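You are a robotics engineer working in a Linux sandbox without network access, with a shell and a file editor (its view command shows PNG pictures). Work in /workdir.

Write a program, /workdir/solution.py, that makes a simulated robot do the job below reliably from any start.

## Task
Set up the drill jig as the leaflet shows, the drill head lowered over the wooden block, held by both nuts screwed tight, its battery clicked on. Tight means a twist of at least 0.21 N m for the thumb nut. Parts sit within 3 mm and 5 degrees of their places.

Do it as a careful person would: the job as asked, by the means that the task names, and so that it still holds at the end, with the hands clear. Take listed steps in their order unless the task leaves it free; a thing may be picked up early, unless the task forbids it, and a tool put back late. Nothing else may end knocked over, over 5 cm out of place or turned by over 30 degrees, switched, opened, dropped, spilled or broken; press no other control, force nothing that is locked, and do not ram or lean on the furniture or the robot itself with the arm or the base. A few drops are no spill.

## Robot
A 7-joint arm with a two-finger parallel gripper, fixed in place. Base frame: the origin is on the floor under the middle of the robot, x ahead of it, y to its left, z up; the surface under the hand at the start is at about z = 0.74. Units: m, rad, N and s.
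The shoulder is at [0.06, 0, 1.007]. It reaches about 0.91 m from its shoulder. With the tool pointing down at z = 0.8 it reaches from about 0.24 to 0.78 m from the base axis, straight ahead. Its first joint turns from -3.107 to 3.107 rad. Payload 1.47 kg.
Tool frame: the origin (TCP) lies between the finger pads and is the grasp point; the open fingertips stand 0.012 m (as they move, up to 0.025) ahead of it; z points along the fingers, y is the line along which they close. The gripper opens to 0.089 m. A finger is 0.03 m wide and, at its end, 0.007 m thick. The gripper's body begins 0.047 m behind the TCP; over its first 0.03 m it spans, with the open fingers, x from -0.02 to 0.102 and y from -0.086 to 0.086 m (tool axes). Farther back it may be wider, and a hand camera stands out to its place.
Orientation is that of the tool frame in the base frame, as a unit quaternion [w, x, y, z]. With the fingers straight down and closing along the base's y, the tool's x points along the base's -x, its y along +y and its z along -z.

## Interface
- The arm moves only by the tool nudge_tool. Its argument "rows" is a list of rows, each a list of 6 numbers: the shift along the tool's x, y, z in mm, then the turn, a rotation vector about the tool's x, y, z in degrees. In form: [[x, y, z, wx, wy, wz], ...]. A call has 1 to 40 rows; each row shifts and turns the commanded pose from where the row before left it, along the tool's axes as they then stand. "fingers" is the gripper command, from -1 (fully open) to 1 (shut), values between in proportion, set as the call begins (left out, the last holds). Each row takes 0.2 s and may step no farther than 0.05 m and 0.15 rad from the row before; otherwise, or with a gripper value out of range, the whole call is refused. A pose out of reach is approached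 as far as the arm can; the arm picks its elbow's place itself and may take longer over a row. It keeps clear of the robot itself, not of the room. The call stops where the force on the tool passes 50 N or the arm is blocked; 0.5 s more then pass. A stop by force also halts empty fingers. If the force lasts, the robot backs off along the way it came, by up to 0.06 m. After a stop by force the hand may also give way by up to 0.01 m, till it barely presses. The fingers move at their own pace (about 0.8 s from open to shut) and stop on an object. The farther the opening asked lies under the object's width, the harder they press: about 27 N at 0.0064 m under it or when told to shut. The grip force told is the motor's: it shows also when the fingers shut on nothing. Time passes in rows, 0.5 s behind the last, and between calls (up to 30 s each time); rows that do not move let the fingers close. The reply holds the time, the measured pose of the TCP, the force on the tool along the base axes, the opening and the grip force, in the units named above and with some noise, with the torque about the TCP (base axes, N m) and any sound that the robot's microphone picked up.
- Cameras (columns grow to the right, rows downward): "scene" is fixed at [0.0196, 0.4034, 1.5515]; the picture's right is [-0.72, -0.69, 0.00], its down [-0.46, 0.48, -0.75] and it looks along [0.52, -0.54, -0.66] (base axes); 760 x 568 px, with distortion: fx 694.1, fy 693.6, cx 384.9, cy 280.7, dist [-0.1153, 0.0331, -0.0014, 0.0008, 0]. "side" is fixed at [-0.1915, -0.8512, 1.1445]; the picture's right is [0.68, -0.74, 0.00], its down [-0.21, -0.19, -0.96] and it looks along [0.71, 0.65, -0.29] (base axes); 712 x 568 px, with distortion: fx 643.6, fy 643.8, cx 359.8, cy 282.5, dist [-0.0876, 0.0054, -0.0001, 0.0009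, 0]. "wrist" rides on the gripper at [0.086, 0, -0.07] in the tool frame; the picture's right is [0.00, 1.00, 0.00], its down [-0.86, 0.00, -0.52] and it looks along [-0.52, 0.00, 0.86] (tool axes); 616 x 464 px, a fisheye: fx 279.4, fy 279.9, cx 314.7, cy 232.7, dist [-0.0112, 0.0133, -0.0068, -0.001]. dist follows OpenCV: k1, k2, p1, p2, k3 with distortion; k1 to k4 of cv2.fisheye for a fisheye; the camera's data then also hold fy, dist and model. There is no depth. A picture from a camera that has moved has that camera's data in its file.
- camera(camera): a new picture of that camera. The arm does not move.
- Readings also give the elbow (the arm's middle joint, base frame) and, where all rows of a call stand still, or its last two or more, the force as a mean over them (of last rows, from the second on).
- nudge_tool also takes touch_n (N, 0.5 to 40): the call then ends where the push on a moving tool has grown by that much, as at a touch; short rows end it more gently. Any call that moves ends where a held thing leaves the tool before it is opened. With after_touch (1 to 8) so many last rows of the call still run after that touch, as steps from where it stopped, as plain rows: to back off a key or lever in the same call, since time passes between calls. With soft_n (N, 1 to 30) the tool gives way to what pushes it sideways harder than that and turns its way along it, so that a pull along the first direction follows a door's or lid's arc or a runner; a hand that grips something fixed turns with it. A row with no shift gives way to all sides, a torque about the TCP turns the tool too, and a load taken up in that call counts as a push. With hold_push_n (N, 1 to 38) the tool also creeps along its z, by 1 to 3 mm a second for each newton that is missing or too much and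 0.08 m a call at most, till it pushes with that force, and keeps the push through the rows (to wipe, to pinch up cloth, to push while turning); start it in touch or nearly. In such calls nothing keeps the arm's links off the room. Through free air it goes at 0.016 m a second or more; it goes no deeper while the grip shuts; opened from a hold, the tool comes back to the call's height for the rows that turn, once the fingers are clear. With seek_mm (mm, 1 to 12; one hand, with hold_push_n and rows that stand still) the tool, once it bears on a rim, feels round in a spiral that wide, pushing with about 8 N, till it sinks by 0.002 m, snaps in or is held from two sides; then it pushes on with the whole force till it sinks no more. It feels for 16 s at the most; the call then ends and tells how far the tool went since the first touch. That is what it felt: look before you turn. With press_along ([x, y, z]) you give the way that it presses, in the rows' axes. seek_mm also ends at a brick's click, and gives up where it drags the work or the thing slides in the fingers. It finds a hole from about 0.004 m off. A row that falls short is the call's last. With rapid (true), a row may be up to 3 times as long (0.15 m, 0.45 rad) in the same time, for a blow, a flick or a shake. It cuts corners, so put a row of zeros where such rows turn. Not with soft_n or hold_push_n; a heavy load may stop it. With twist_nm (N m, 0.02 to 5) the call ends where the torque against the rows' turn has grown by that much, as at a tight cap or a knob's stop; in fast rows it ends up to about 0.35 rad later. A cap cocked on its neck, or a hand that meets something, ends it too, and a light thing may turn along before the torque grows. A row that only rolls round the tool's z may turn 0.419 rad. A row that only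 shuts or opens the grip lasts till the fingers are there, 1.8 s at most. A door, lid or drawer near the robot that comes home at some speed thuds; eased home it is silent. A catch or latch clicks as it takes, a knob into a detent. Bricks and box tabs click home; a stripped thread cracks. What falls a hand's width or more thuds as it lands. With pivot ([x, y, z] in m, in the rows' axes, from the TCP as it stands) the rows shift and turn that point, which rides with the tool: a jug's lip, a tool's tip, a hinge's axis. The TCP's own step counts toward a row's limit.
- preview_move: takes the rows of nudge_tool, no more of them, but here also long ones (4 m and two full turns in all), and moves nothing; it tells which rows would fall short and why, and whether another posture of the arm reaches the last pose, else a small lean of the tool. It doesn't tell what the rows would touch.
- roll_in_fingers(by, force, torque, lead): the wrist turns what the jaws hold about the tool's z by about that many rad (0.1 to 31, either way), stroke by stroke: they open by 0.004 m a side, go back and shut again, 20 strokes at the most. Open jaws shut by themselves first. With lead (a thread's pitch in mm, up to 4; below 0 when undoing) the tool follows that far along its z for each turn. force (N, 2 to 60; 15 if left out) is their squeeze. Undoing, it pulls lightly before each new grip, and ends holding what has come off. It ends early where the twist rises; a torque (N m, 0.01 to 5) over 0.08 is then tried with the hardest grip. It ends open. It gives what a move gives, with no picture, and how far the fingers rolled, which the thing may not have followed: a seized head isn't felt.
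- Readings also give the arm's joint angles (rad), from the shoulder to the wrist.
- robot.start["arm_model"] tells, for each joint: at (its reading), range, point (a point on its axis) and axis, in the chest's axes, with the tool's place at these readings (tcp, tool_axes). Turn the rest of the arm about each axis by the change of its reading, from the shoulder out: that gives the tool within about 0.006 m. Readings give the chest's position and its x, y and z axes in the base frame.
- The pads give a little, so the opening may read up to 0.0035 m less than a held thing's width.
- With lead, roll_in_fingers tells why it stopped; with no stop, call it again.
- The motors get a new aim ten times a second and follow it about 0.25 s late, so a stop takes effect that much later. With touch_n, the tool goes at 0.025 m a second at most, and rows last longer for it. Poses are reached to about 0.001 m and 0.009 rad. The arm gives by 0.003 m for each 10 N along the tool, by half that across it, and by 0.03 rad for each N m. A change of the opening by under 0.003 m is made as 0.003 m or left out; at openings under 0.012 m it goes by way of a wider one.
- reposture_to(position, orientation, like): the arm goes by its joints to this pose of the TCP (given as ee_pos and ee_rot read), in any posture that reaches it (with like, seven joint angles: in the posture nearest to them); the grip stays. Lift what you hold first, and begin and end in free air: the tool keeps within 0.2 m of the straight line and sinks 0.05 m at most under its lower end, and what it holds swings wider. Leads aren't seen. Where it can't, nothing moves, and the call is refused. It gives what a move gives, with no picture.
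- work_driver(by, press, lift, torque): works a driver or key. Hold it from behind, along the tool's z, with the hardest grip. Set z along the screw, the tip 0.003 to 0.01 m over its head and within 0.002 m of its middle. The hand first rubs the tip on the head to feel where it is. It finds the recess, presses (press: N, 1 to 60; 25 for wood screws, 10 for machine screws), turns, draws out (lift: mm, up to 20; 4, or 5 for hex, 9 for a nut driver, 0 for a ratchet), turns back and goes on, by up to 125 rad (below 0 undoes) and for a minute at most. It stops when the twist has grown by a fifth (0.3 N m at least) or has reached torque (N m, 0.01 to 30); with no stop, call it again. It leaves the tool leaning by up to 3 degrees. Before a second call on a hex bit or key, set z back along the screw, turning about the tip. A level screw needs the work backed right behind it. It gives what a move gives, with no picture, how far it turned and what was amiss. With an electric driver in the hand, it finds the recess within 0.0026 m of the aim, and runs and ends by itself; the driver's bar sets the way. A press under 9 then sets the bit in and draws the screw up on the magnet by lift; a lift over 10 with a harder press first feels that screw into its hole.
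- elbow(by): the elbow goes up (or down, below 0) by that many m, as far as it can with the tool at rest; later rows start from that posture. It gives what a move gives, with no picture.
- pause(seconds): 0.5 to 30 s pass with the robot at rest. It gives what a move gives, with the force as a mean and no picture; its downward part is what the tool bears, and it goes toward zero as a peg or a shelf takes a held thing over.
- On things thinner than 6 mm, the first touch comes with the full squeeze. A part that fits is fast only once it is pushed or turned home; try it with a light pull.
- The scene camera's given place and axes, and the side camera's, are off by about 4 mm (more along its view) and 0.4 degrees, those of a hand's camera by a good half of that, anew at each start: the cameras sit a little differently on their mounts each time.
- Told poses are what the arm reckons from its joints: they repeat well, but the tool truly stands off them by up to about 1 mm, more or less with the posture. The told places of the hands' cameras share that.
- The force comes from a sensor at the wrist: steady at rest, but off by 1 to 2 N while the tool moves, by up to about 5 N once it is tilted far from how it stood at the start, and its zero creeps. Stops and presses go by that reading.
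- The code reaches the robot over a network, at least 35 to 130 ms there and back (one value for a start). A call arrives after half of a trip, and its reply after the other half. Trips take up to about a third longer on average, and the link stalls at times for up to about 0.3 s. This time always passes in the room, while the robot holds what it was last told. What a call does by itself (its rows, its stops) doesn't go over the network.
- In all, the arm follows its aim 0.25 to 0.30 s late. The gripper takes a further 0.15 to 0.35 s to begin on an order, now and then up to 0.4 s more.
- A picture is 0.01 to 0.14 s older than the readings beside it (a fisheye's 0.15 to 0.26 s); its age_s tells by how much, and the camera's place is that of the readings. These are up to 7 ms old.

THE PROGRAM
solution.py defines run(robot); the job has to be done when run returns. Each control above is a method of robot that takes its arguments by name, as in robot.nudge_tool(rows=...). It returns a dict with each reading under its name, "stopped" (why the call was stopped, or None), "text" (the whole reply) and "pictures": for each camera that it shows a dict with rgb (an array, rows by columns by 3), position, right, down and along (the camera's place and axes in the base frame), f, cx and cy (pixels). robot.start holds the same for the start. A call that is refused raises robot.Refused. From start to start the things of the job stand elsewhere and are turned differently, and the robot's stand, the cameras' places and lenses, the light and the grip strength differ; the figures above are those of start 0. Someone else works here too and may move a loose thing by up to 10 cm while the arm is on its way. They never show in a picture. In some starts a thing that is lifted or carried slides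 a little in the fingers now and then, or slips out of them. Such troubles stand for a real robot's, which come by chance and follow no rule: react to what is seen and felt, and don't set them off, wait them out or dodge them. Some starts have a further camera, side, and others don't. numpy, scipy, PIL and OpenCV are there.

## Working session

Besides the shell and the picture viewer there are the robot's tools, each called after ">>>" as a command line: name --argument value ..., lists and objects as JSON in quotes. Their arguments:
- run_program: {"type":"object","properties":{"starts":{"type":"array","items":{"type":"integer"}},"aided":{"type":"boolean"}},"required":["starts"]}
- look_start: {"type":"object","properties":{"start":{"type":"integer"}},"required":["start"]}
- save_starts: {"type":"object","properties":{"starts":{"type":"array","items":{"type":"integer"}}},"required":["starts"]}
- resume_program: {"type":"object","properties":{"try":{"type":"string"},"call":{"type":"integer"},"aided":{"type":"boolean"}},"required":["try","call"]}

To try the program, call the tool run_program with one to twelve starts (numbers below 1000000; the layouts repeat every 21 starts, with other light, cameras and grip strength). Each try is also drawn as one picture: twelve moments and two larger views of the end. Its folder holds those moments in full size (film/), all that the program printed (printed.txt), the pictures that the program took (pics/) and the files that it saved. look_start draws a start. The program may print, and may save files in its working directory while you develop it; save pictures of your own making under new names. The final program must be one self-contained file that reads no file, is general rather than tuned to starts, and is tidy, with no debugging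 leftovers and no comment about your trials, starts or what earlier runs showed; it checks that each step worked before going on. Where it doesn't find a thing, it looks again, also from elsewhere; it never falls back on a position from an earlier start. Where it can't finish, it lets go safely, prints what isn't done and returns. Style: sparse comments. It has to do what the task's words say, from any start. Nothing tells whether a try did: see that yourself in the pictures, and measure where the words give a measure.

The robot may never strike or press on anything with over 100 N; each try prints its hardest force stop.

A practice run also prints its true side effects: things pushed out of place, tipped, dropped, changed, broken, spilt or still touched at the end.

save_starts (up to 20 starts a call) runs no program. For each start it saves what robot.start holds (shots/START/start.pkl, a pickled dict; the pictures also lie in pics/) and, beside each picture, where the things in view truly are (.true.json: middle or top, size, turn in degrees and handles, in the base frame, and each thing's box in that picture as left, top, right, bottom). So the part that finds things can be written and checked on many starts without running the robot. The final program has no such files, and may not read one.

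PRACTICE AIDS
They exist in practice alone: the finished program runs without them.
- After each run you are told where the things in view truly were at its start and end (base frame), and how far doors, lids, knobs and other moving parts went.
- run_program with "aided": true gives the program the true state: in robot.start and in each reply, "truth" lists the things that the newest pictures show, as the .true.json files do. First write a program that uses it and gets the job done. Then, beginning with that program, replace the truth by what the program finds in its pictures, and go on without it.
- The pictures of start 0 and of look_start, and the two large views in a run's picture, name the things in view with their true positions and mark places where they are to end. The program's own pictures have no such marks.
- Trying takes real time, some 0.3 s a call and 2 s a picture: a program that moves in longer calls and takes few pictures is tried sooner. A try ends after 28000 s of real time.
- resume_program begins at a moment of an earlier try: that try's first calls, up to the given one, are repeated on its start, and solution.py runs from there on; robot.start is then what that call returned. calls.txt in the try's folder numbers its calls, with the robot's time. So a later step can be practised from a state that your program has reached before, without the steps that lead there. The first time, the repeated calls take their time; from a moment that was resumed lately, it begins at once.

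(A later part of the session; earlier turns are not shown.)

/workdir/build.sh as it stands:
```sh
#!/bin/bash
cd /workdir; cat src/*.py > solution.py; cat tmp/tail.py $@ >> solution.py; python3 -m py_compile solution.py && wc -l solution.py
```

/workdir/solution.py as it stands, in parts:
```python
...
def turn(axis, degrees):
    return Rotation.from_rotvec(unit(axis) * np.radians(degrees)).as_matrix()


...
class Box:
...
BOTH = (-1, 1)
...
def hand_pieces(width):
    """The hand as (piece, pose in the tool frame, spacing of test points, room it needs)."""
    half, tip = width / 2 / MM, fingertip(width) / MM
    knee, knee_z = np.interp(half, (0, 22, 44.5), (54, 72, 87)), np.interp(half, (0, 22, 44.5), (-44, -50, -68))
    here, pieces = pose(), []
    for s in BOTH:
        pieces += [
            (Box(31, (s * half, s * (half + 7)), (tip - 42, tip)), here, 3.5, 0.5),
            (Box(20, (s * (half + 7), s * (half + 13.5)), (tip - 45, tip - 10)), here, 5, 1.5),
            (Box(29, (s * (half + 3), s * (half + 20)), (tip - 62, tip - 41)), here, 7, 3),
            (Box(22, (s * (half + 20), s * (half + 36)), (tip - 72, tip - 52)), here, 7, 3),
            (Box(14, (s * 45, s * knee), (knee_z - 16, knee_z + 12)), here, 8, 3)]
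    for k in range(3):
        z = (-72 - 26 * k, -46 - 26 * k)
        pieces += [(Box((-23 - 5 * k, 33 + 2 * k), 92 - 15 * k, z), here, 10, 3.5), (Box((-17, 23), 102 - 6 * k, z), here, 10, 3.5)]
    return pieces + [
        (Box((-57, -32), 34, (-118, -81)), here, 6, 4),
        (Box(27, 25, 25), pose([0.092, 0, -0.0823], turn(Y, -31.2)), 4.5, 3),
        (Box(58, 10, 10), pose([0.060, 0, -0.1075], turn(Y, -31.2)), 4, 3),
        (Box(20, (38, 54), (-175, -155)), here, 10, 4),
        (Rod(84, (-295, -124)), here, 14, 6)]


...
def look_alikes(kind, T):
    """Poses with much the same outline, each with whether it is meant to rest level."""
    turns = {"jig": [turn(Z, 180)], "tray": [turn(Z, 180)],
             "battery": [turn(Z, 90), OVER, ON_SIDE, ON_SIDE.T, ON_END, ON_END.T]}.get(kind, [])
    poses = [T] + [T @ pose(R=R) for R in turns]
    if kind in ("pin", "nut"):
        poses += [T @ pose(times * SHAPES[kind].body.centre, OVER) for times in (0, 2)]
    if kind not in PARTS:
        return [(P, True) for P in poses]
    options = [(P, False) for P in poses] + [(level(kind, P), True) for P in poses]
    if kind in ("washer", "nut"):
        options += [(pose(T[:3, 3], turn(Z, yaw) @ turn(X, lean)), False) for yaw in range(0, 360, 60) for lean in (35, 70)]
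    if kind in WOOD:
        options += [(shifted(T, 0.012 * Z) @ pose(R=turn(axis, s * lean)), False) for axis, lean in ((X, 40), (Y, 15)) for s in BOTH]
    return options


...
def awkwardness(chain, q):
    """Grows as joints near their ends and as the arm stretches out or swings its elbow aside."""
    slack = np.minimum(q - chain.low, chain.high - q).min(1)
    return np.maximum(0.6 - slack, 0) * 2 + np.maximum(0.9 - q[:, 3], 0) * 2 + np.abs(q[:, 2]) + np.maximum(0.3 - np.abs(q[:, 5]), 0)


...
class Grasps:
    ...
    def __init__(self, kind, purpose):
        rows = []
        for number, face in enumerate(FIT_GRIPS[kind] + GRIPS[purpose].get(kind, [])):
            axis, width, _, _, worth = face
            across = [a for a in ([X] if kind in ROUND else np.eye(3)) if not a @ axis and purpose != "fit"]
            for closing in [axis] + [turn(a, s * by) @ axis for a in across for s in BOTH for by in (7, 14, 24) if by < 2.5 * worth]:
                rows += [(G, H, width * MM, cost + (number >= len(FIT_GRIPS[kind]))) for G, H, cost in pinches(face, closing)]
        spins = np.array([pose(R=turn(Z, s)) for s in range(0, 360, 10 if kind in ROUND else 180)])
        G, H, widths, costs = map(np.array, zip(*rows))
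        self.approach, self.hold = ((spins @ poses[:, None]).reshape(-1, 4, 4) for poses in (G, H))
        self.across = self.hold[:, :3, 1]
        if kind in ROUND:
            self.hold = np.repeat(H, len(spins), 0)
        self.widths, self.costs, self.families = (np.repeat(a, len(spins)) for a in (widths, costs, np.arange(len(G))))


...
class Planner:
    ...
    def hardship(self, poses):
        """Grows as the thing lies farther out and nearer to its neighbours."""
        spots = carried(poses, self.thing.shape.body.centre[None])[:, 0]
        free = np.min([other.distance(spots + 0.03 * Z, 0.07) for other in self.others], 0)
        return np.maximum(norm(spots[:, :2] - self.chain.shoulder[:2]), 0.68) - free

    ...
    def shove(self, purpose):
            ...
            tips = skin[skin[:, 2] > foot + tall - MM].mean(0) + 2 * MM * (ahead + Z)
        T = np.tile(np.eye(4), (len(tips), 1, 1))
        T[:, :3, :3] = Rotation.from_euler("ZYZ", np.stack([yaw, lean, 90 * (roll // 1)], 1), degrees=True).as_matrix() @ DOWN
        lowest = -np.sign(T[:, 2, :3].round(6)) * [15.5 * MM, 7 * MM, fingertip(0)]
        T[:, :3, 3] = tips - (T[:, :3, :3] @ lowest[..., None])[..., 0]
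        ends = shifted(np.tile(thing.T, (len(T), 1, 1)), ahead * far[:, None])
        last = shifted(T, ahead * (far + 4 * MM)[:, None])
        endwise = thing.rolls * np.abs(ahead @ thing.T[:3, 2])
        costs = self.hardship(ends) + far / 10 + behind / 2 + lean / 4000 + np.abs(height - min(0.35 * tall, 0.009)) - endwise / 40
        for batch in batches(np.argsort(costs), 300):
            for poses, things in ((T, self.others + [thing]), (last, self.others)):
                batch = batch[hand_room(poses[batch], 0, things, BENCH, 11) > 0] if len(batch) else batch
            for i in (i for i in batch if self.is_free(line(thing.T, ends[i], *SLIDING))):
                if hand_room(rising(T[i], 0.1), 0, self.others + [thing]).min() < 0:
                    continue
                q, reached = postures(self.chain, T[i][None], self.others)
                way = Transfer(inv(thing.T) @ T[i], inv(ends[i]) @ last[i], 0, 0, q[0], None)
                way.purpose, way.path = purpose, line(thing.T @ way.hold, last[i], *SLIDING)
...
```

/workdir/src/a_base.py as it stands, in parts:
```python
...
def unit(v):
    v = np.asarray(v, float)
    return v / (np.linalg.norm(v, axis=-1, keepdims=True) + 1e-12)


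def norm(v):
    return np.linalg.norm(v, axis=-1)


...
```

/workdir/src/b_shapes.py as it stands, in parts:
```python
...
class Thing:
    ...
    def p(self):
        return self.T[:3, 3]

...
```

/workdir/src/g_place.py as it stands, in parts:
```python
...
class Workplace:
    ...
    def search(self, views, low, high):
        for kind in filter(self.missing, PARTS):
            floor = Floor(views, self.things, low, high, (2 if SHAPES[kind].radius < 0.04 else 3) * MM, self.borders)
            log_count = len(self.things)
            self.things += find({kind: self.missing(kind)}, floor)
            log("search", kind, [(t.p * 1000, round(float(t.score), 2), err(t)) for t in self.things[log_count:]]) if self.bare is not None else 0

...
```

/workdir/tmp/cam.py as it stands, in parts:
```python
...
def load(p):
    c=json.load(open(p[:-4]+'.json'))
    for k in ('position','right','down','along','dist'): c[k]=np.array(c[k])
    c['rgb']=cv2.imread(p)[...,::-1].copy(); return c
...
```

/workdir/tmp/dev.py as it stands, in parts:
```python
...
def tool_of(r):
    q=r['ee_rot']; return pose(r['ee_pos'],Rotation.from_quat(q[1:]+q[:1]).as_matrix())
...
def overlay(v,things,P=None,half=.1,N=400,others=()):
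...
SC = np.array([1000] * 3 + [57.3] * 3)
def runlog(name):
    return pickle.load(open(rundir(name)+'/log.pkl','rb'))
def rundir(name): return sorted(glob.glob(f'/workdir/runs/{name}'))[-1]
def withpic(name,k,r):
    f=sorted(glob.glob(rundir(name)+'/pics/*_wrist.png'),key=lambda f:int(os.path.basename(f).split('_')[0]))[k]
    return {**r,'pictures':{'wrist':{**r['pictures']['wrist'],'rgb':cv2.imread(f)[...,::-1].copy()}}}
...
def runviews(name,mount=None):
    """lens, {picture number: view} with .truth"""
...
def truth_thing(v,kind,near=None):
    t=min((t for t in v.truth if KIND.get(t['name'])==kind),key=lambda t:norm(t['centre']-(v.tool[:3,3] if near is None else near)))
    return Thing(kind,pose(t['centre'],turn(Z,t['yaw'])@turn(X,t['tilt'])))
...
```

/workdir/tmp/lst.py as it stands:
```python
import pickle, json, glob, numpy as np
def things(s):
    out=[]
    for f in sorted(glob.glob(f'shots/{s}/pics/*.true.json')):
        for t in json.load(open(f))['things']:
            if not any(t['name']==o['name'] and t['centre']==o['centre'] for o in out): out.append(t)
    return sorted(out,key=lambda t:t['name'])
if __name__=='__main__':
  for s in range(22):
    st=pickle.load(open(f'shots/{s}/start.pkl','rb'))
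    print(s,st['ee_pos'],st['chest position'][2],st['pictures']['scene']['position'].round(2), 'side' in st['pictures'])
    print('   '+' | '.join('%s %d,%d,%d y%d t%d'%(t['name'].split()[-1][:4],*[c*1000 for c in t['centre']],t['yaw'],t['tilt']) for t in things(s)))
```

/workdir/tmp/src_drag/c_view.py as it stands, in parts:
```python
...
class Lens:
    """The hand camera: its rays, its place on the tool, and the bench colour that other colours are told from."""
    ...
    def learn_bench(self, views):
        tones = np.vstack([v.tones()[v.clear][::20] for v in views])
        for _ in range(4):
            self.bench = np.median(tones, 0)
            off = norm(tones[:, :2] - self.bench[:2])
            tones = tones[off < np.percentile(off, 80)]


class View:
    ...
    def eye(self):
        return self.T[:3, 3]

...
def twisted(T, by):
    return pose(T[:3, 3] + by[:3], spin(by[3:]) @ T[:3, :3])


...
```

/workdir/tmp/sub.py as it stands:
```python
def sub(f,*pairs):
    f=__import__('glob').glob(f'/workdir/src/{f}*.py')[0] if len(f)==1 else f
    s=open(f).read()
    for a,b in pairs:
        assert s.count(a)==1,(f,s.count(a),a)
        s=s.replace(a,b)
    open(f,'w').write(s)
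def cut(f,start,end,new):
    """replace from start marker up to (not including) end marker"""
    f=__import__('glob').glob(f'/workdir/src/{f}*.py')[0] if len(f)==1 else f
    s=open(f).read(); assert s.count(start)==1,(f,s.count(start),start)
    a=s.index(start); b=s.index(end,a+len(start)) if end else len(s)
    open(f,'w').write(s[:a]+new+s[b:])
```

```bash
cd /workdir; export OMP_NUM_THREADS=1 OPENBLAS_NUM_THREADS=1; awk 'length>125 && length<=130' solution.py; cat > tmp/e1.py <<'E'
exec(open('/workdir/tmp/sub.py').read())
sub('b',("""        pieces += [(Box((-23 - 5 * k, 33 + 2 * k), 92 - 15 * k, z), here, 10, 3.5), (Box""","""        pieces += [(Box((-23 - 5 * k, 33 + 2 * k), 92 - 15 * k, z), here, 10, 3.5),
                   (Box"""))
sub('d',("""False) for axis, lean in ((X, 40), (Y, 15)) for s in BOTH]""","""False)
                    for axis, lean in ((X, 40), (Y, 15)) for s in BOTH]"""))
sub('e',("""    return np.maximum(0.6 - slack, 0) * 2 + np.maximum(0.9 - q[:, 3], 0) * 2 + np.abs(q[:, 2]) + np.maximum(0.3 - np.abs(q[:, 5]), 0)
""","""    stretch = np.maximum(0.9 - q[:, 3], 0) * 2 + np.maximum(0.3 - np.abs(q[:, 5]), 0)
    return np.maximum(0.6 - slack, 0) * 2 + stretch + np.abs(q[:, 2])
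"""),
("""            for closing in [axis] + [turn(a, s * by) @ axis for a in across for s in BOTH for by in (7, 14, 24) if by < 2.5 * worth]:
""","""            askew = [turn(a, s * by) @ axis for a in across for s in BOTH for by in (7, 14, 24) if by < 2.5 * worth]
            for closing in [axis] + askew:
"""),
("""        costs = self.hardship(ends) + far / 10 + behind / 2 + lean / 4000 + np.abs(height - min(0.35 * tall, 0.009)) - endwise / 40
""","""        costs = self.hardship(ends) + far / 10 + behind / 2 + lean / 4000 - endwise / 40
        costs += np.abs(height - min(0.35 * tall, 0.009))
"""))
E
python3 tmp/e1.py; ./build.sh
```

```text
        v.at(v.clear, v.pixels(skin)) & ~np.any([o.hides(v.eye, skin + 6 * MM * unit(v.eye - skin)) for o in others], 0)) > 0.6]
                rows += [(G, H, width * MM, cost + (number >= len(FIT_GRIPS[kind]))) for G, H, cost in pinches(face, closing)]
            for i, C in itertools.product(itertools.islice((i for i in ranked if self.can_slide(way, [ends[i]])), 30), corners):
        """A way to get the thing out of a tight spot with the shut fingertips: to push it from behind, or drag it by its top."""
        T[:, :3, :3] = Rotation.from_euler("ZYZ", np.stack([yaw, lean, 90 * (roll // 1)], 1), degrees=True).as_matrix() @ DOWN
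                if reached[0] and self.can_slide(way, way.path) and hand_room(rising(last[i], 0.1), 0, self.others).min() > 0:
1976 solution.py
```

>>> run_program --starts '[110,111,112,113,114,115,116,117,118,119,120,121]'

```text
start 110: the program ran to its end; ended at 1048 s after 424 calls; force stops 0; side effects: none; picture: runs/034_start110/film.png
truly, at the start (base frame, m): waste board middle [0.709, -0.05, 0.746], turned -80.0 degrees; wooden block middle [0.481, 0.078, 0.749], turned -156.0 degrees; stop pin middle [0.44, -0.068, 0.764], turned 122.0 degrees; depth sleeve middle [0.615, 0.08, 0.797], turned -90.0 degrees; thick washer middle [0.517, -0.485, 0.758], turned -82.0 degrees; stop pin middle [0.729, 0.045, 0.764], turned -162.0 degrees; depth sleeve middle [0.615, 0.02, 0.797], turned -90.0 degrees; thick washer middle [0.516, -0.581, 0.75], turned -97.0 degrees; small drill head middle [0.683, -0.371, 0.765], turned 179.0 degrees; thumb nut middle [0.454, -0.522, 0.748], turned 8.0 degrees; thumb nut middle [0.585, -0.642, 0.756], turned -132.0 degrees; battery pack middle [0.414, -0.646, 0.757], turned 76.0 degrees
truly, at the end (base frame, m): waste board middle [0.536, -0.3, 0.762], turned -90.0 degrees; wooden block middle [0.536, -0.301, 0.777], turned 90.0 degrees; stop pin middle [0.502, -0.265, 0.768], turned 155.0 degrees; depth sleeve middle [0.534, -0.378, 0.805], turned -153.0 degrees; thick washer middle [0.535, -0.222, 0.875], turned -158.0 degrees; stop pin middle [0.502, -0.335, 0.768], turned 165.0 degrees; depth sleeve middle [0.535, -0.222, 0.805], turned -120.0 degrees; thick washer middle [0.535, -0.378, 0.875], turned -69.0 degrees; small drill head middle [0.535, -0.3, 0.862], turned 90.0 degrees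; thumb nut middle [0.535, -0.222, 0.886], turned 5.0 degrees; thumb nut middle [0.535, -0.378, 0.886], turned -133.0 degrees; battery pack middle [0.535, -0.3, 0.946], turned 90.0 degrees
The drill jig is set up.

start 111: the program ran to its end; ended at 1172 s after 525 calls; force stops 0; side effects: none; picture: runs/034_start111/film.png
truly, at the start (base frame, m): waste board middle [0.698, 0.209, 0.746], turned -122.0 degrees; wooden block middle [0.434, 0.258, 0.749], turned 9.0 degrees; stop pin middle [0.625, -0.125, 0.764], turned -143.0 degrees; depth sleeve middle [0.615, 0.28, 0.797], turned -90.0 degrees; thick washer middle [0.52, -0.285, 0.758], turned -90.0 degrees; stop pin middle [0.682, -0.074, 0.764], turned 90.0 degrees; depth sleeve middle [0.615, 0.22, 0.797], turned -90.0 degrees; thick washer middle [0.516, -0.38, 0.75], turned -111.0 degrees; small drill head middle [0.733, -0.324, 0.763], turned 157.0 degrees; thumb nut middle [0.512, -0.429, 0.756], turned -94.0 degrees; thumb nut middle [0.321, -0.311, 0.748], turned 45.0 degrees; battery pack middle [0.506, -0.582, 0.757], turned -46.0 degrees
truly, at the end (base frame, m): waste board middle [0.535, -0.1, 0.762], turned 90.0 degrees; wooden block middle [0.535, -0.101, 0.777], turned 90.0 degrees; stop pin middle [0.502, -0.065, 0.768], turned -96.0 degrees; depth sleeve middle [0.535, -0.179, 0.805], turned -133.0 degrees; thick washer middle [0.534, -0.022, 0.875], turned -109.0 degrees; stop pin middle [0.502, -0.135, 0.768], turned 71.0 degrees; depth sleeve middle [0.535, -0.022, 0.805], turned -109.0 degrees; thick washer middle [0.534, -0.178, 0.875], turned -112.0 degrees; small drill head middle [0.535, -0.1, 0.862], turned -90.0 degrees; thumb nut middle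 [0.535, -0.178, 0.886], turned 13.0 degrees; thumb nut middle [0.535, -0.022, 0.886], turned 70.0 degrees; battery pack middle [0.535, -0.1, 0.946], turned -90.0 degrees
The drill jig is set up.

start 112: the program ran to its end; ended at 1050 s after 439 calls; force stops 0; side effects: none; picture: runs/034_start112/film.png
truly, at the start (base frame, m): waste board middle [0.421, 0.01, 0.746], turned 24.0 degrees; wooden block middle [0.45, 0.151, 0.749], turned 3.0 degrees; stop pin middle [0.652, -0.204, 0.764], turned -179.0 degrees; depth sleeve middle [0.615, 0.18, 0.797], turned -90.0 degrees; thick washer middle [0.529, -0.388, 0.757], turned -99.0 degrees; stop pin middle [0.674, -0.104, 0.764], turned 29.0 degrees; depth sleeve middle [0.615, 0.12, 0.797], turned -90.0 degrees; thick washer middle [0.522, -0.433, 0.758], turned -89.0 degrees; small drill head middle [0.687, -0.426, 0.763], turned -163.0 degrees; thumb nut middle [0.5, -0.513, 0.756], turned -57.0 degrees; thumb nut middle [0.675, -0.613, 0.748], turned 14.0 degrees; battery pack middle [0.401, -0.358, 0.757], turned 104.0 degrees
truly, at the end (base frame, m): waste board middle [0.535, -0.2, 0.762], turned -90.0 degrees; wooden block middle [0.535, -0.201, 0.777], turned -90.0 degrees; stop pin middle [0.502, -0.236, 0.768], turned 165.0 degrees; depth sleeve middle [0.535, -0.278, 0.805], turned -137.0 degrees; thick washer middle [0.535, -0.122, 0.875], turned -112.0 degrees; stop pin middle [0.502, -0.165, 0.768], turned 65.0 degrees; depth sleeve middle [0.535, -0.122, 0.805], turned -121.0 degrees; thick washer middle [0.535, -0.279, 0.875], turned -173.0 degrees; small drill head middle [0.535, -0.2, 0.862], turned -90.0 degrees; thumb nut middle [0.535, -0.122, 0.886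], turned -47.0 degrees; thumb nut middle [0.535, -0.278, 0.886], turned 84.0 degrees; battery pack middle [0.535, -0.2, 0.946], turned 90.0 degrees
The drill jig is set up.

start 113: the program ran to its end; ended at 1069 s after 444 calls; force stops 0; side effects: none; picture: runs/034_start113/film.png
truly, at the start (base frame, m): waste board middle [0.69, -0.144, 0.746], turned 150.0 degrees; wooden block middle [0.438, 0.254, 0.749], turned 139.0 degrees; stop pin middle [0.401, -0.035, 0.764], turned 132.0 degrees; depth sleeve middle [0.615, 0.23, 0.797], turned -90.0 degrees; thick washer middle [0.52, -0.335, 0.758], turned -90.0 degrees; stop pin middle [0.515, 0.014, 0.764], turned -80.0 degrees; depth sleeve middle [0.615, 0.17, 0.797], turned -90.0 degrees; thick washer middle [0.524, -0.433, 0.75], turned -91.0 degrees; small drill head middle [0.61, -0.405, 0.827], turned -90.0 degrees; thumb nut middle [0.383, -0.207, 0.748], turned 174.0 degrees; thumb nut middle [0.345, -0.397, 0.748], turned 114.0 degrees; battery pack middle [0.704, -0.417, 0.757], turned 35.0 degrees
truly, at the end (base frame, m): waste board middle [0.535, -0.15, 0.762], turned 90.0 degrees; wooden block middle [0.535, -0.151, 0.777], turned 90.0 degrees; stop pin middle [0.502, -0.115, 0.768], turned 176.0 degrees; depth sleeve middle [0.535, -0.228, 0.805], turned -140.0 degrees; thick washer middle [0.535, -0.072, 0.875], turned -112.0 degrees; stop pin middle [0.502, -0.185, 0.768], turned -106.0 degrees; depth sleeve middle [0.535, -0.072, 0.805], turned -125.0 degrees; thick washer middle [0.535, -0.228, 0.875], turned -67.0 degrees; small drill head middle [0.535, -0.151, 0.862], turned -90.0 degrees; thumb nut middle [0.535, -0.072, 0.886], turned 176.0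 degrees; thumb nut middle [0.535, -0.228, 0.886], turned 87.0 degrees; battery pack middle [0.535, -0.151, 0.946], turned 90.0 degrees
The drill jig is set up.

start 114: the program ran to its end; ended at 1138 s after 477 calls; force stops 0; side effects: none; picture: runs/034_start114/film.png
truly, at the start (base frame, m): waste board middle [0.506, -0.006, 0.746], turned -50.0 degrees; wooden block middle [0.781, 0.089, 0.749], turned 105.0 degrees; stop pin middle [0.797, -0.118, 0.764], turned 8.0 degrees; depth sleeve middle [0.715, 0.18, 0.797], turned -90.0 degrees; thick washer middle [0.62, -0.375, 0.757], turned -84.0 degrees; stop pin middle [0.735, -0.063, 0.764], turned -123.0 degrees; depth sleeve middle [0.715, 0.12, 0.797], turned -90.0 degrees; thick washer middle [0.619, -0.455, 0.75], turned -105.0 degrees; small drill head middle [0.78, -0.448, 0.76], turned -89.0 degrees; thumb nut middle [0.486, -0.367, 0.748], turned 131.0 degrees; thumb nut middle [0.476, -0.512, 0.748], turned 125.0 degrees; battery pack middle [0.675, -0.599, 0.757], turned 103.0 degrees
truly, at the end (base frame, m): waste board middle [0.635, -0.2, 0.762], turned -90.0 degrees; wooden block middle [0.635, -0.2, 0.777], turned 90.0 degrees; stop pin middle [0.602, -0.235, 0.768], turned 6.0 degrees; depth sleeve middle [0.635, -0.278, 0.805], turned -140.0 degrees; thick washer middle [0.636, -0.122, 0.875], turned 157.0 degrees; stop pin middle [0.602, -0.165, 0.768], turned -92.0 degrees; depth sleeve middle [0.635, -0.122, 0.805], turned -116.0 degrees; thick washer middle [0.635, -0.278, 0.875], turned 23.0 degrees; small drill head middle [0.635, -0.2, 0.862], turned 90.0 degrees; thumb nut middle [0.635, -0.122, 0.886], turned 132.0 degrees; thumb nut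 middle [0.635, -0.278, 0.886], turned 125.0 degrees; battery pack middle [0.635, -0.2, 0.946], turned 90.0 degrees
The drill jig is set up.

start 115: the program ran to its end; ended at 1140 s after 502 calls; force stops 0; side effects: none; picture: runs/034_start115/film.png
truly, at the start (base frame, m): waste board middle [0.733, 0.046, 0.746], turned 62.0 degrees; wooden block middle [0.76, 0.201, 0.749], turned -113.0 degrees; stop pin middle [0.578, 0.208, 0.764], turned -59.0 degrees; depth sleeve middle [0.665, 0.33, 0.797], turned -90.0 degrees; thick washer middle [0.563, -0.231, 0.757], turned -93.0 degrees; stop pin middle [0.612, 0.257, 0.764], turned 108.0 degrees; depth sleeve middle [0.665, 0.27, 0.797], turned -90.0 degrees; thick washer middle [0.564, -0.286, 0.758], turned -93.0 degrees; small drill head middle [0.757, -0.085, 0.764], turned 116.0 degrees; thumb nut middle [0.608, -0.333, 0.748], turned 117.0 degrees; thumb nut middle [0.739, -0.392, 0.748], turned -82.0 degrees; battery pack middle [0.716, -0.517, 0.757], turned -139.0 degrees
truly, at the end (base frame, m): waste board middle [0.585, -0.051, 0.762], turned -90.0 degrees; wooden block middle [0.585, -0.051, 0.777], turned -90.0 degrees; stop pin middle [0.552, -0.015, 0.768], turned -46.0 degrees; depth sleeve middle [0.585, -0.128, 0.805], turned -135.0 degrees; thick washer middle [0.585, 0.027, 0.875], turned 6.0 degrees; stop pin middle [0.552, -0.085, 0.768], turned 54.0 degrees; depth sleeve middle [0.585, 0.028, 0.805], turned -109.0 degrees; thick washer middle [0.584, -0.129, 0.875], turned -112.0 degrees; small drill head middle [0.585, -0.05, 0.862], turned 90.0 degrees; thumb nut middle [0.585, 0.028, 0.886], turned 90.0 degrees; thumb nut middle [0.585, -0.128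, 0.886], turned -95.0 degrees; battery pack middle [0.585, -0.05, 0.946], turned -90.0 degrees
The drill jig is set up.

start 116: the program ran to its end; ended at 993 s after 420 calls; force stops 0; side effects: none; picture: runs/034_start116/film.png
truly, at the start (base frame, m): waste board middle [0.662, 0.049, 0.746], turned 29.0 degrees; wooden block middle [0.488, 0.138, 0.749], turned -46.0 degrees; stop pin middle [0.678, -0.043, 0.764], turned -112.0 degrees; depth sleeve middle [0.615, 0.28, 0.797], turned -90.0 degrees; thick washer middle [0.52, -0.285, 0.758], turned -90.0 degrees; stop pin middle [0.668, 0.218, 0.764], turned -33.0 degrees; depth sleeve middle [0.615, 0.22, 0.797], turned -90.0 degrees; thick washer middle [0.517, -0.383, 0.75], turned -66.0 degrees; small drill head middle [0.7, -0.284, 0.763], turned 12.0 degrees; thumb nut middle [0.521, -0.44, 0.756], turned -108.0 degrees; thumb nut middle [0.451, -0.355, 0.748], turned -117.0 degrees; battery pack middle [0.413, -0.293, 0.757], turned 66.0 degrees
truly, at the end (base frame, m): waste board middle [0.535, -0.1, 0.762], turned -90.0 degrees; wooden block middle [0.535, -0.1, 0.777], turned -90.0 degrees; stop pin middle [0.502, -0.065, 0.768], turned -76.0 degrees; depth sleeve middle [0.535, -0.179, 0.805], turned -128.0 degrees; thick washer middle [0.535, -0.022, 0.875], turned -112.0 degrees; stop pin middle [0.502, -0.135, 0.768], turned -76.0 degrees; depth sleeve middle [0.535, -0.022, 0.805], turned -109.0 degrees; thick washer middle [0.535, -0.178, 0.875], turned -67.0 degrees; small drill head middle [0.535, -0.1, 0.862], turned 90.0 degrees; thumb nut middle [0.535, -0.178, 0.886], turned -112.0 degrees; thumb nut middle [0.535, -0.022, 0.886], turned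 -96.0 degrees; battery pack middle [0.535, -0.1, 0.946], turned 90.0 degrees
The drill jig is set up.

start 117: the program ran to its end; ended at 1071 s after 446 calls; force stops 0; side effects: none; picture: runs/034_start117/film.png
truly, at the start (base frame, m): waste board middle [0.814, -0.155, 0.746], turned 54.0 degrees; wooden block middle [0.45, 0.234, 0.749], turned 40.0 degrees; stop pin middle [0.496, 0.015, 0.764], turned -98.0 degrees; depth sleeve middle [0.665, 0.23, 0.797], turned -90.0 degrees; thick washer middle [0.567, -0.333, 0.758], turned -92.0 degrees; stop pin middle [0.725, 0.145, 0.764], turned 129.0 degrees; depth sleeve middle [0.665, 0.17, 0.797], turned -90.0 degrees; thick washer middle [0.568, -0.418, 0.75], turned -96.0 degrees; small drill head middle [0.604, -0.41, 0.771], turned 159.0 degrees; thumb nut middle [0.397, -0.423, 0.748], turned -50.0 degrees; thumb nut middle [0.434, -0.504, 0.748], turned -12.0 degrees; battery pack middle [0.609, -0.561, 0.757], turned 80.0 degrees
truly, at the end (base frame, m): waste board middle [0.585, -0.151, 0.762], turned -90.0 degrees; wooden block middle [0.585, -0.151, 0.777], turned -90.0 degrees; stop pin middle [0.552, -0.115, 0.768], turned -75.0 degrees; depth sleeve middle [0.585, -0.228, 0.805], turned -139.0 degrees; thick washer middle [0.584, -0.072, 0.875], turned -112.0 degrees; stop pin middle [0.552, -0.185, 0.768], turned 87.0 degrees; depth sleeve middle [0.585, -0.072, 0.805], turned -123.0 degrees; thick washer middle [0.585, -0.229, 0.875], turned -55.0 degrees; small drill head middle [0.585, -0.15, 0.862], turned 90.0 degrees; thumb nut middle [0.585, -0.072, 0.886], turned -30.0 degrees; thumb nut middle [0.585, -0.228, 0.886], turned -9.0 degrees; battery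 pack middle [0.585, -0.15, 0.946], turned 90.0 degrees
The drill jig is set up.

start 118: the program ran to its end; ended at 979 s after 410 calls; force stops 0; side effects: none; picture: runs/034_start118/film.png
truly, at the start (base frame, m): waste board middle [0.664, -0.202, 0.746], turned 8.0 degrees; wooden block middle [0.33, -0.102, 0.749], turned 50.0 degrees; stop pin middle [0.681, -0.35, 0.764], turned 101.0 degrees; depth sleeve middle [0.615, 0.08, 0.797], turned -90.0 degrees; thick washer middle [0.53, -0.481, 0.756], turned -89.0 degrees; stop pin middle [0.717, -0.077, 0.764], turned 11.0 degrees; depth sleeve middle [0.615, 0.02, 0.797], turned -90.0 degrees; thick washer middle [0.523, -0.554, 0.75], turned -64.0 degrees; small drill head middle [0.61, -0.555, 0.827], turned -90.0 degrees; thumb nut middle [0.413, -0.403, 0.748], turned 164.0 degrees; thumb nut middle [0.542, -0.652, 0.756], turned 149.0 degrees; battery pack middle [0.451, -0.68, 0.757], turned -167.0 degrees
truly, at the end (base frame, m): waste board middle [0.535, -0.3, 0.762], turned -90.0 degrees; wooden block middle [0.535, -0.3, 0.777], turned -90.0 degrees; stop pin middle [0.502, -0.335, 0.768], turned 104.0 degrees; depth sleeve middle [0.535, -0.378, 0.805], turned -145.0 degrees; thick washer middle [0.535, -0.222, 0.875], turned -164.0 degrees; stop pin middle [0.502, -0.265, 0.768], turned 51.0 degrees; depth sleeve middle [0.535, -0.222, 0.805], turned -120.0 degrees; thick washer middle [0.534, -0.378, 0.875], turned -40.0 degrees; small drill head middle [0.535, -0.3, 0.862], turned -90.0 degrees; thumb nut middle [0.535, -0.222, 0.886], turned 115.0 degrees; thumb nut middle [0.535, -0.378, 0.886], turned 87.0 degrees; battery pack middle [0.535,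 -0.3, 0.946], turned -90.0 degrees
The drill jig is set up.

start 119: the program ran to its end; ended at 1125 s after 459 calls; force stops 0; side effects: none; picture: runs/034_start119/film.png
truly, at the start (base frame, m): waste board middle [0.712, -0.183, 0.746], turned -85.0 degrees; wooden block middle [0.441, 0.241, 0.749], turned -98.0 degrees; stop pin middle [0.711, 0.098, 0.764], turned -16.0 degrees; depth sleeve middle [0.615, 0.18, 0.797], turned -90.0 degrees; thick washer middle [0.514, -0.383, 0.758], turned -98.0 degrees; stop pin middle [0.713, -0.08, 0.764], turned 50.0 degrees; depth sleeve middle [0.615, 0.12, 0.797], turned -90.0 degrees; thick washer middle [0.511, -0.431, 0.757], turned -103.0 degrees; small drill head middle [0.734, -0.415, 0.763], turned -26.0 degrees; thumb nut middle [0.432, -0.537, 0.748], turned 133.0 degrees; thumb nut middle [0.691, -0.558, 0.748], turned -102.0 degrees; battery pack middle [0.447, -0.62, 0.757], turned 49.0 degrees
truly, at the end (base frame, m): waste board middle [0.535, -0.2, 0.762], turned -90.0 degrees; wooden block middle [0.535, -0.2, 0.777], turned 90.0 degrees; stop pin middle [0.502, -0.235, 0.768], turned -59.0 degrees; depth sleeve middle [0.535, -0.278, 0.805], turned -139.0 degrees; thick washer middle [0.535, -0.122, 0.875], turned -107.0 degrees; stop pin middle [0.502, -0.166, 0.768], turned 85.0 degrees; depth sleeve middle [0.535, -0.122, 0.805], turned -115.0 degrees; thick washer middle [0.534, -0.279, 0.875], turned 156.0 degrees; small drill head middle [0.535, -0.2, 0.862], turned -90.0 degrees; thumb nut middle [0.535, -0.122, 0.886], turned 151.0 degrees; thumb nut middle [0.535, -0.278, 0.886], turned 36.0 degrees; battery pack middle [0.535, -0.2, 0.946], turned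 90.0 degrees
The drill jig is set up.

start 120: the program ran to its end; ended at 1217 s after 548 calls; force stops 0; side effects: none; picture: runs/034_start120/film.png
truly, at the start (base frame, m): waste board middle [0.72, -0.09, 0.746], turned 109.0 degrees; wooden block middle [0.709, 0.317, 0.749], turned -78.0 degrees; stop pin middle [0.73, 0.074, 0.764], turned 153.0 degrees; depth sleeve middle [0.665, 0.23, 0.797], turned -90.0 degrees; thick washer middle [0.569, -0.337, 0.758], turned -68.0 degrees; stop pin middle [0.6, 0.077, 0.764], turned -171.0 degrees; depth sleeve middle [0.665, 0.17, 0.797], turned -90.0 degrees; thick washer middle [0.559, -0.382, 0.756], turned -90.0 degrees; small drill head middle [0.724, -0.519, 0.763], turned -72.0 degrees; thumb nut middle [0.54, -0.449, 0.752], turned 163.0 degrees; thumb nut middle [0.591, -0.502, 0.756], turned -114.0 degrees; battery pack middle [0.775, -0.263, 0.757], turned -140.0 degrees
truly, at the end (base frame, m): waste board middle [0.584, -0.151, 0.762], turned 90.0 degrees; wooden block middle [0.585, -0.151, 0.777], turned 90.0 degrees; stop pin middle [0.552, -0.186, 0.768], turned -46.0 degrees; depth sleeve middle [0.585, -0.229, 0.805], turned -140.0 degrees; thick washer middle [0.585, -0.072, 0.875], turned -56.0 degrees; stop pin middle [0.552, -0.116, 0.768], turned -157.0 degrees; depth sleeve middle [0.585, -0.072, 0.805], turned -124.0 degrees; thick washer middle [0.585, -0.229, 0.875], turned 159.0 degrees; small drill head middle [0.585, -0.15, 0.862], turned 90.0 degrees; thumb nut middle [0.585, -0.072, 0.886], turned 146.0 degrees; thumb nut middle [0.585, -0.228, 0.886], turned -139.0 degrees; battery pack middle [0.585, -0.15, 0.946], turned -90.0 degrees
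The drill jig is set up.

start 121: the program ran to its end; ended at 961 s after 402 calls; force stops 0; side effects: none; picture: runs/034_start121/film.png
truly, at the start (base frame, m): waste board middle [0.72, -0.139, 0.746], turned 81.0 degrees; wooden block middle [0.339, 0.014, 0.749], turned 12.0 degrees; stop pin middle [0.403, -0.078, 0.764], turned -127.0 degrees; depth sleeve middle [0.615, 0.18, 0.797], turned -90.0 degrees; thick washer middle [0.531, -0.389, 0.756], turned -98.0 degrees; stop pin middle [0.747, 0.132, 0.764], turned -62.0 degrees; depth sleeve middle [0.615, 0.12, 0.797], turned -90.0 degrees; thick washer middle [0.519, -0.469, 0.75], turned -78.0 degrees; small drill head middle [0.61, -0.455, 0.827], turned -90.0 degrees; thumb nut middle [0.31, -0.378, 0.748], turned -180.0 degrees; thumb nut middle [0.362, -0.488, 0.748], turned 95.0 degrees; battery pack middle [0.331, -0.303, 0.757], turned -75.0 degrees
truly, at the end (base frame, m): waste board middle [0.535, -0.2, 0.762], turned 90.0 degrees; wooden block middle [0.535, -0.2, 0.777], turned -90.0 degrees; stop pin middle [0.502, -0.165, 0.768], turned -81.0 degrees; depth sleeve middle [0.536, -0.278, 0.805], turned -140.0 degrees; thick washer middle [0.535, -0.122, 0.875], turned -113.0 degrees; stop pin middle [0.502, -0.235, 0.768], turned -102.0 degrees; depth sleeve middle [0.535, -0.122, 0.805], turned -117.0 degrees; thick washer middle [0.535, -0.278, 0.875], turned -68.0 degrees; small drill head middle [0.535, -0.201, 0.862], turned -90.0 degrees; thumb nut middle [0.535, -0.122, 0.886], turned -160.0 degrees; thumb nut middle [0.535, -0.278, 0.886], turned 99.0 degrees; battery pack middle [0.535, -0.201, 0.946], turned -90.0 degrees
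The drill jig is set up.
```

```bash
cd /workdir; rm -rf tmp/src_034; cp -r src tmp/src_034; for d in runs/034_*; do echo "== $d $(grep -c 'rose to the torque' $d/log.txt) $(tail -1 $d/log.txt)"; grep -E "TROUBLE|GONE|SEEK|SLID|QUARTER|SOUND|REFUSED|search .*array" $d/log.txt | grep -v "heard snap" | sed -E 's/array//g; s/^([0-9]+)\/([0-9]+)\/[0-9]+s/\1/; s/ +/ /g; s/prior err.*//' | cut -c1-70 | tr '\n' '|'; echo; done
```

```text
== runs/034_start110 4 424/74/1048s cpu 138.14
55 SEEK stopped in row 4: it sank and bears again, or is held from t [|226 SEEK stopped in row 4: it sank and bears again, or is held from t |251 SLID washer [-0.1 0.1 -4.02 0.02 0.01 0. ] |315 SEEK [ 0.84 -0.6 -7.1 -0.65 -0.9 -4.43]|350 SLID nut [-0.17 -0.42 -2.88 0.04 0.1 -0. ] |356 SEEK stopped in row 4: it sank and bears again, or is held from t |
== runs/034_start111 4 525/98/1172s cpu 157.34
133 SOUND heard thud|133 TROUBLE the held thing left the tool|144 search block [(([511.99, 104.67, 748.8 ]), 1.81, None)]|188 TROUBLE the held thing left the tool|200 search sleeve [(([615.2 , 218.65, 796.79]), 1.73, None)]|243 SLID sleeve [ 1.81 -0.23 0.25 -0.02 -2.83 0.04] |406 TROUBLE the held thing left the tool|417 search nut [(([ 565.51, -297.05, 754.37]), 1.47, None)]|
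== runs/034_start112 4 439/77/1050s cpu 191.65
55 SEEK stopped in row 4: it sank and bears again, or is held from t [|191 SLID sleeve [-1.15 1.05 -2.47 0.69 0.11 -0. ] |370 SEEK stopped in row 4: it sank and bears again, or is held from t |
== runs/034_start113 4 444/80/1069s cpu 144.98
54 SEEK stopped in row 4: it sank and bears again, or is held from t [|88 SEEK [ 0.01 0.45 -1.46 -0.5 -0.89 0.35]|140 SLID block [-0.7 -0.43 -4.23 0.29 -0.13 -0.15] |306 SLID nut [-1.47 0.28 1.88 -0.66 -2.54 -0.01] |340 TROUBLE stopped in row 5: the held thing left the tool|352 search nut [(([ 350.09, -400.04, 748.49]), 1.55, None)]|
== runs/034_start114 4 477/82/1138s cpu 156.94
266 REFUSED reposture_to it found no way there; nothing moved|271 SLID washer [-1.48 1.51 -6.33 8.49 8.5 0.04] |277 SEEK [ 2.32 -0.33 -3.53 -0.95 -0.22 -0.33]|431 REFUSED reposture_to it found no way there; nothing moved|444 GONE battery [ 390.72 -259.54 757.25] None|444 search battery [(([ 386.26, -267.76, 757.92]), 1.33, None)]|
== runs/034_start115 4 502/87/1140s cpu 159.59
252 REFUSED reposture_to it found no way there; nothing moved|254 REFUSED reposture_to it found no way there; nothing moved|256 REFUSED reposture_to it found no way there; nothing moved|322 SEEK stopped in row 4: it sank and bears again, or is held from t |463 SLID battery [ 2.18 -0.16 7.38 -0.04 6.24 0.01] |463 TROUBLE the battery sits too badly in the fingers|483 QUARTER|489 SLID battery [-0.37 0.84 -3.41 -0.23 -0.03 0.01] |
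== runs/034_start116 4 420/74/993s cpu 142.02
119 SEEK stopped in row 4: it sank and bears again, or is held from t |198 SLID sleeve [ 1.52 -0.52 -0.17 -0.44 -3.13 0.01] |227 SLID head [-2.19 -0.26 -6.15 0.06 1.73 0.08] |311 SLID nut [ 0.4 -0.32 -2.51 0.03 -2.44 0. ] |
== runs/034_start117 4 446/82/1071s cpu 147.71
234 SLID head [ 1.32 -0.06 -17.33 0.17 2.42 -0.04] |286 TROUBLE the fingers missed the washer|294 GONE washer [ 567.35 -417.7 750.54] None|294 search washer [(([ 579.48, -409.07, 751.18]), 1.59, None)]|
== runs/034_start118 4 410/74/980s cpu 139.41
277 SEEK stopped in row 4: it sank and bears again, or is held from t |302 SLID nut [ 0.29 -0.19 -0.99 -0.56 -1.01 -0.01] |
== runs/034_start119 4 459/80/1125s cpu 155.78
101 SLID board [-0.69 2.15 -2.16 1.39 0.08 -0.04] |245 SEEK [-0.74 0.43 -0.83 -0.08 -1.22 -0.65]|364 REFUSED reposture_to it found no way there; nothing moved|390 SLID nut [-1.11 0.29 0.35 -0.25 -0.37 0. ] |
== runs/034_start120 4 548/100/1217s cpu 168.78
74 TROUBLE the held thing left the tool|85 search pin [(([ 559.33, -185.45, 764. ]), 1.39, None)]|101 REFUSED reposture_to it found no way there; nothing moved|111 SEEK [ 3.13 2.43 -2.35 0.18 -0.27 1.09]|134 TROUBLE the held thing left the tool|145 search board [(([719.81, -92.4 , 747.11]), 1.58, None)]|189 TROUBLE the fingers missed the block|200 GONE block [710.24 315.85 750.63] None|200 search block [(([760.27, 242.07, 750.74]), 1.68, None)]|322 TROUBLE the held thing left the tool|333 search head [(([553.5 , 148.48, 762.58]), 1.41, None)]|442 SEEK [-1.19 -0.95 -2.64 0.02 -0.59 -5.23]|
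== runs/034_start121 4 402/74/961s cpu 133.81
```

View /workdir/runs/034_start120/film.png

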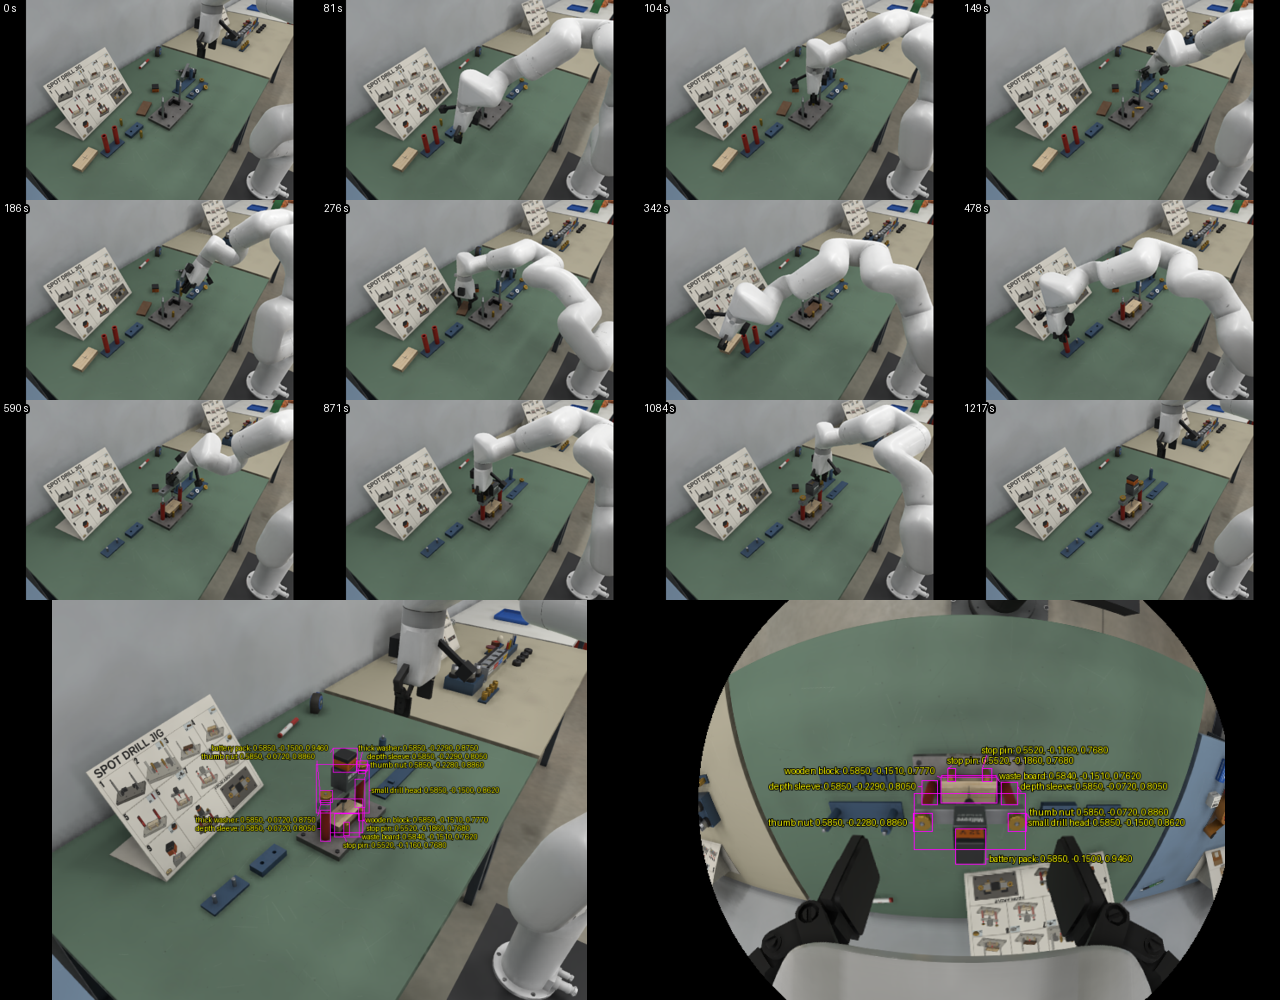

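```bash
cd /workdir; export OMP_NUM_THREADS=1 OPENBLAS_NUM_THREADS=1; cat > tmp/sym.py <<'E'
from dev import *
name='034_start121'
lens,V=runviews(name)
W=[Thing(k,T) for k,T,f in pickle.load(open(rundir(name)+'/snaps.pkl','rb'))[0][2]]
L=open(rundir(name)+'/log.txt').read()
ims=[]
for kind,half,dz in (('head',.06,.04),('battery',.035,0),('block',.065,0),('board',.065,0)):
    n=int(re.search(r'\d+/(\d+)/\d+s inspect '+kind,L).group(1)); t=[w for w in W if w.kind==kind][0]
    ims+=[overlay(V[i],[],t.p+dz*Z,half,240) for i in (n-1,n)]
h=[w for w in W if w.kind=='head'][0]
vs=sorted([v for i,v in V.items() if i<=10],key=lambda v:-abs(unit(v.eye-h.p)[0])+norm(v.eye-h.p))
a=[v for v in vs if v.eye[0]>h.p[0]][0]; b=[v for v in vs if v.eye[0]<h.p[0]][0]
ims+=[overlay(v,[],h.p+.04*Z,.06,240) for v in (a,b)]
cv2.imwrite('/workdir/tmp/o.png',np.vstack([np.hstack(ims[0::2]),np.hstack(ims[1::2])])[...,::-1])
E
python3 tmp/sym.py
```

```text
(no output)
```

View /workdir/tmp/o.png

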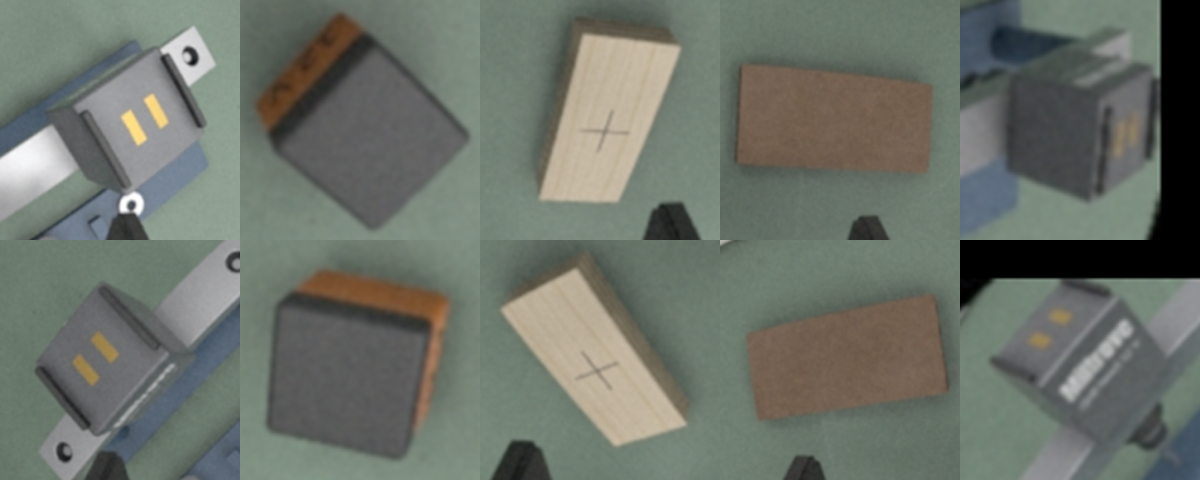

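```bash
cd /workdir; export OMP_NUM_THREADS=1 OPENBLAS_NUM_THREADS=1; cat tmp/x_flip.py; cat tmp/x_drop.py; cat > tmp/und.py <<'E'
from dev import *
for d in sorted(glob.glob('/workdir/runs/0[123]*_start*/log.pkl')):
    try: st,L=pickle.load(open(d,'rb'))
    except Exception: continue
    n=0; out={}
    for nm,k,r in L:
        if nm=='camera' and not isinstance(r,str):
            n+=1
            for t in r.get('truth',[]):
                if t['name'] in('wooden block','waste board') and t.get('tilt',0)>50: out.setdefault((t['name'],round(t['tilt']/10)*10),[]).append(n)
    if out: print(d.split('/')[-2],{k:(v[0],v[-1]) for k,v in out.items()})
E
python3 tmp/und.py
```

```text
class FlipJob(Job):
    def fit(self, seat):
        if seat.kind in FLIP and seat.kind not in self.__dict__.setdefault('flipped', []):
            self.flipped.append(seat.kind)
            thing = min(self.loose([seat.kind]), key=lambda t: norm(t.p - self.chain.shoulder))
            try:
                for rests in ([ON_END, ON_END.T], [OVER]):
                    self.free_hand(); self.inspect(thing)
                    way = self.planner(thing).carry('fetch', list(self.free_goals(thing, rests)), 0.06) or self.planner(thing).carry('fetch', list(self.free_goals(thing, rests, .008)), 0.06)
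                    if not way: raise Trouble('no flip')
                    self.carry_out(thing, way, seat)
                self.things.remove(thing); self.free_hand(); self.seek_lost(thing.kind, thing.p)
                log('FLIPPED', thing.kind)
            except Trouble as t: log('TROUBLE flip', t)
        super().fit(seat)
    def screw(self, seat): pass
FLIP = 'pin block nut battery'
Job = FlipJob

# dev: drops each part once, tilted, on the way to the jig
import os
class DropJob(Job):
    dropped = set()
    def hover(self, seat):
        if id(seat) not in self.dropped and seat.kind in DROP:
            self.dropped.add(id(seat)); arm = self.arm
            rng = np.random.default_rng(int(arm.reply['time_s'] * 1000))
            spot = next(self.free_goals(self.held, [UP]))[0][:3, 3]
            lean = 0 if seat.kind == 'head' else rng.uniform(30, 70)
            self.travel(pose(spot + (0.16 if seat.kind == 'head' else rng.uniform(.12, .2)) * Z, turn(Z, self.bearing(spot) + 90) @ turn(Y, -lean) @ DOWN))
            log('DROP', seat.kind, lean, arm.T[:3, 3] * 1000)
            arm.set_opening(OPEN); arm.set_opening(0)
            raise Trouble('dropped on purpose')
        super().hover(seat)
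    def screw(self, seat):
        if 'screw' in DROP: super().screw(seat)
DROP = 'pin board block sleeve head washer nut battery'
Job = DropJob
017_start16 {('wooden block', 180): (47, 191), ('wooden block', 170): (53, 53)}
018_start13 {('wooden block', 90): (31, 82)}
018_start15 {('wooden block', 90): (31, 52)}
018_start6 {('wooden block', 90): (36, 57)}
019_start13 {('wooden block', 90): (41, 43), ('wooden block', 180): (44, 123), ('wooden block', 170): (50, 50)}
019_start36 {('wooden block', 90): (35, 37), ('wooden block', 180): (38, 109), ('wooden block', 170): (44, 44)}
020_start0 {('waste board', 160): (31, 36), ('waste board', 170): (37, 41), ('waste board', 180): (38, 140), ('wooden block', 180): (47, 140), ('wooden block', 170): (53, 53)}
020_start19 {('wooden block', 180): (55, 120)}
```

```bash
cd /workdir; export OMP_NUM_THREADS=1 OPENBLAS_NUM_THREADS=1; cat >> tmp/dev.py <<'E'
def someviews(name,ids):
    st,L=runlog(name); st=withpic(name,0,st); lens=Lens(st['pictures']['wrist'],tool_of(st)); V={}; last=st; j=0
    for i,(n,k,r) in enumerate(L,1):
        if isinstance(r,str): continue
        if n!='camera': last=r; continue
        j+=1
        if j in ids or j<7: V[j]=View(lens,withpic(name,j,r)['pictures']['wrist'],np.array(last['ee_pos']),last['width']); V[j].truth=r.get('truth',[]); V[j].call=i
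    lens.learn_bench([V[j] for j in range(1,7)])
    l=open(rundir(name)+'/log.txt').read(); m=np.array(re.search(r'mount \[(.*?)\]',l).group(1).split(),float)/SC
    lens.mount=twisted(lens.told,m); return lens,V
E
cat > tmp/und2.py <<'E'
from dev import *
ims=[]
for name,ids in (('017_start16',(50,51)),('019_start13',(47,48)),('020_start19',(56,57))):
    lens,V=someviews(name,ids)
    ims+=[overlay(V[i],[],truth_thing(V[i],'block').p,.07,200) for i in ids]
cv2.imwrite('/workdir/tmp/o.png',np.hstack(ims)[...,::-1])
E
python3 tmp/und2.py
```

```text
(no output)
```

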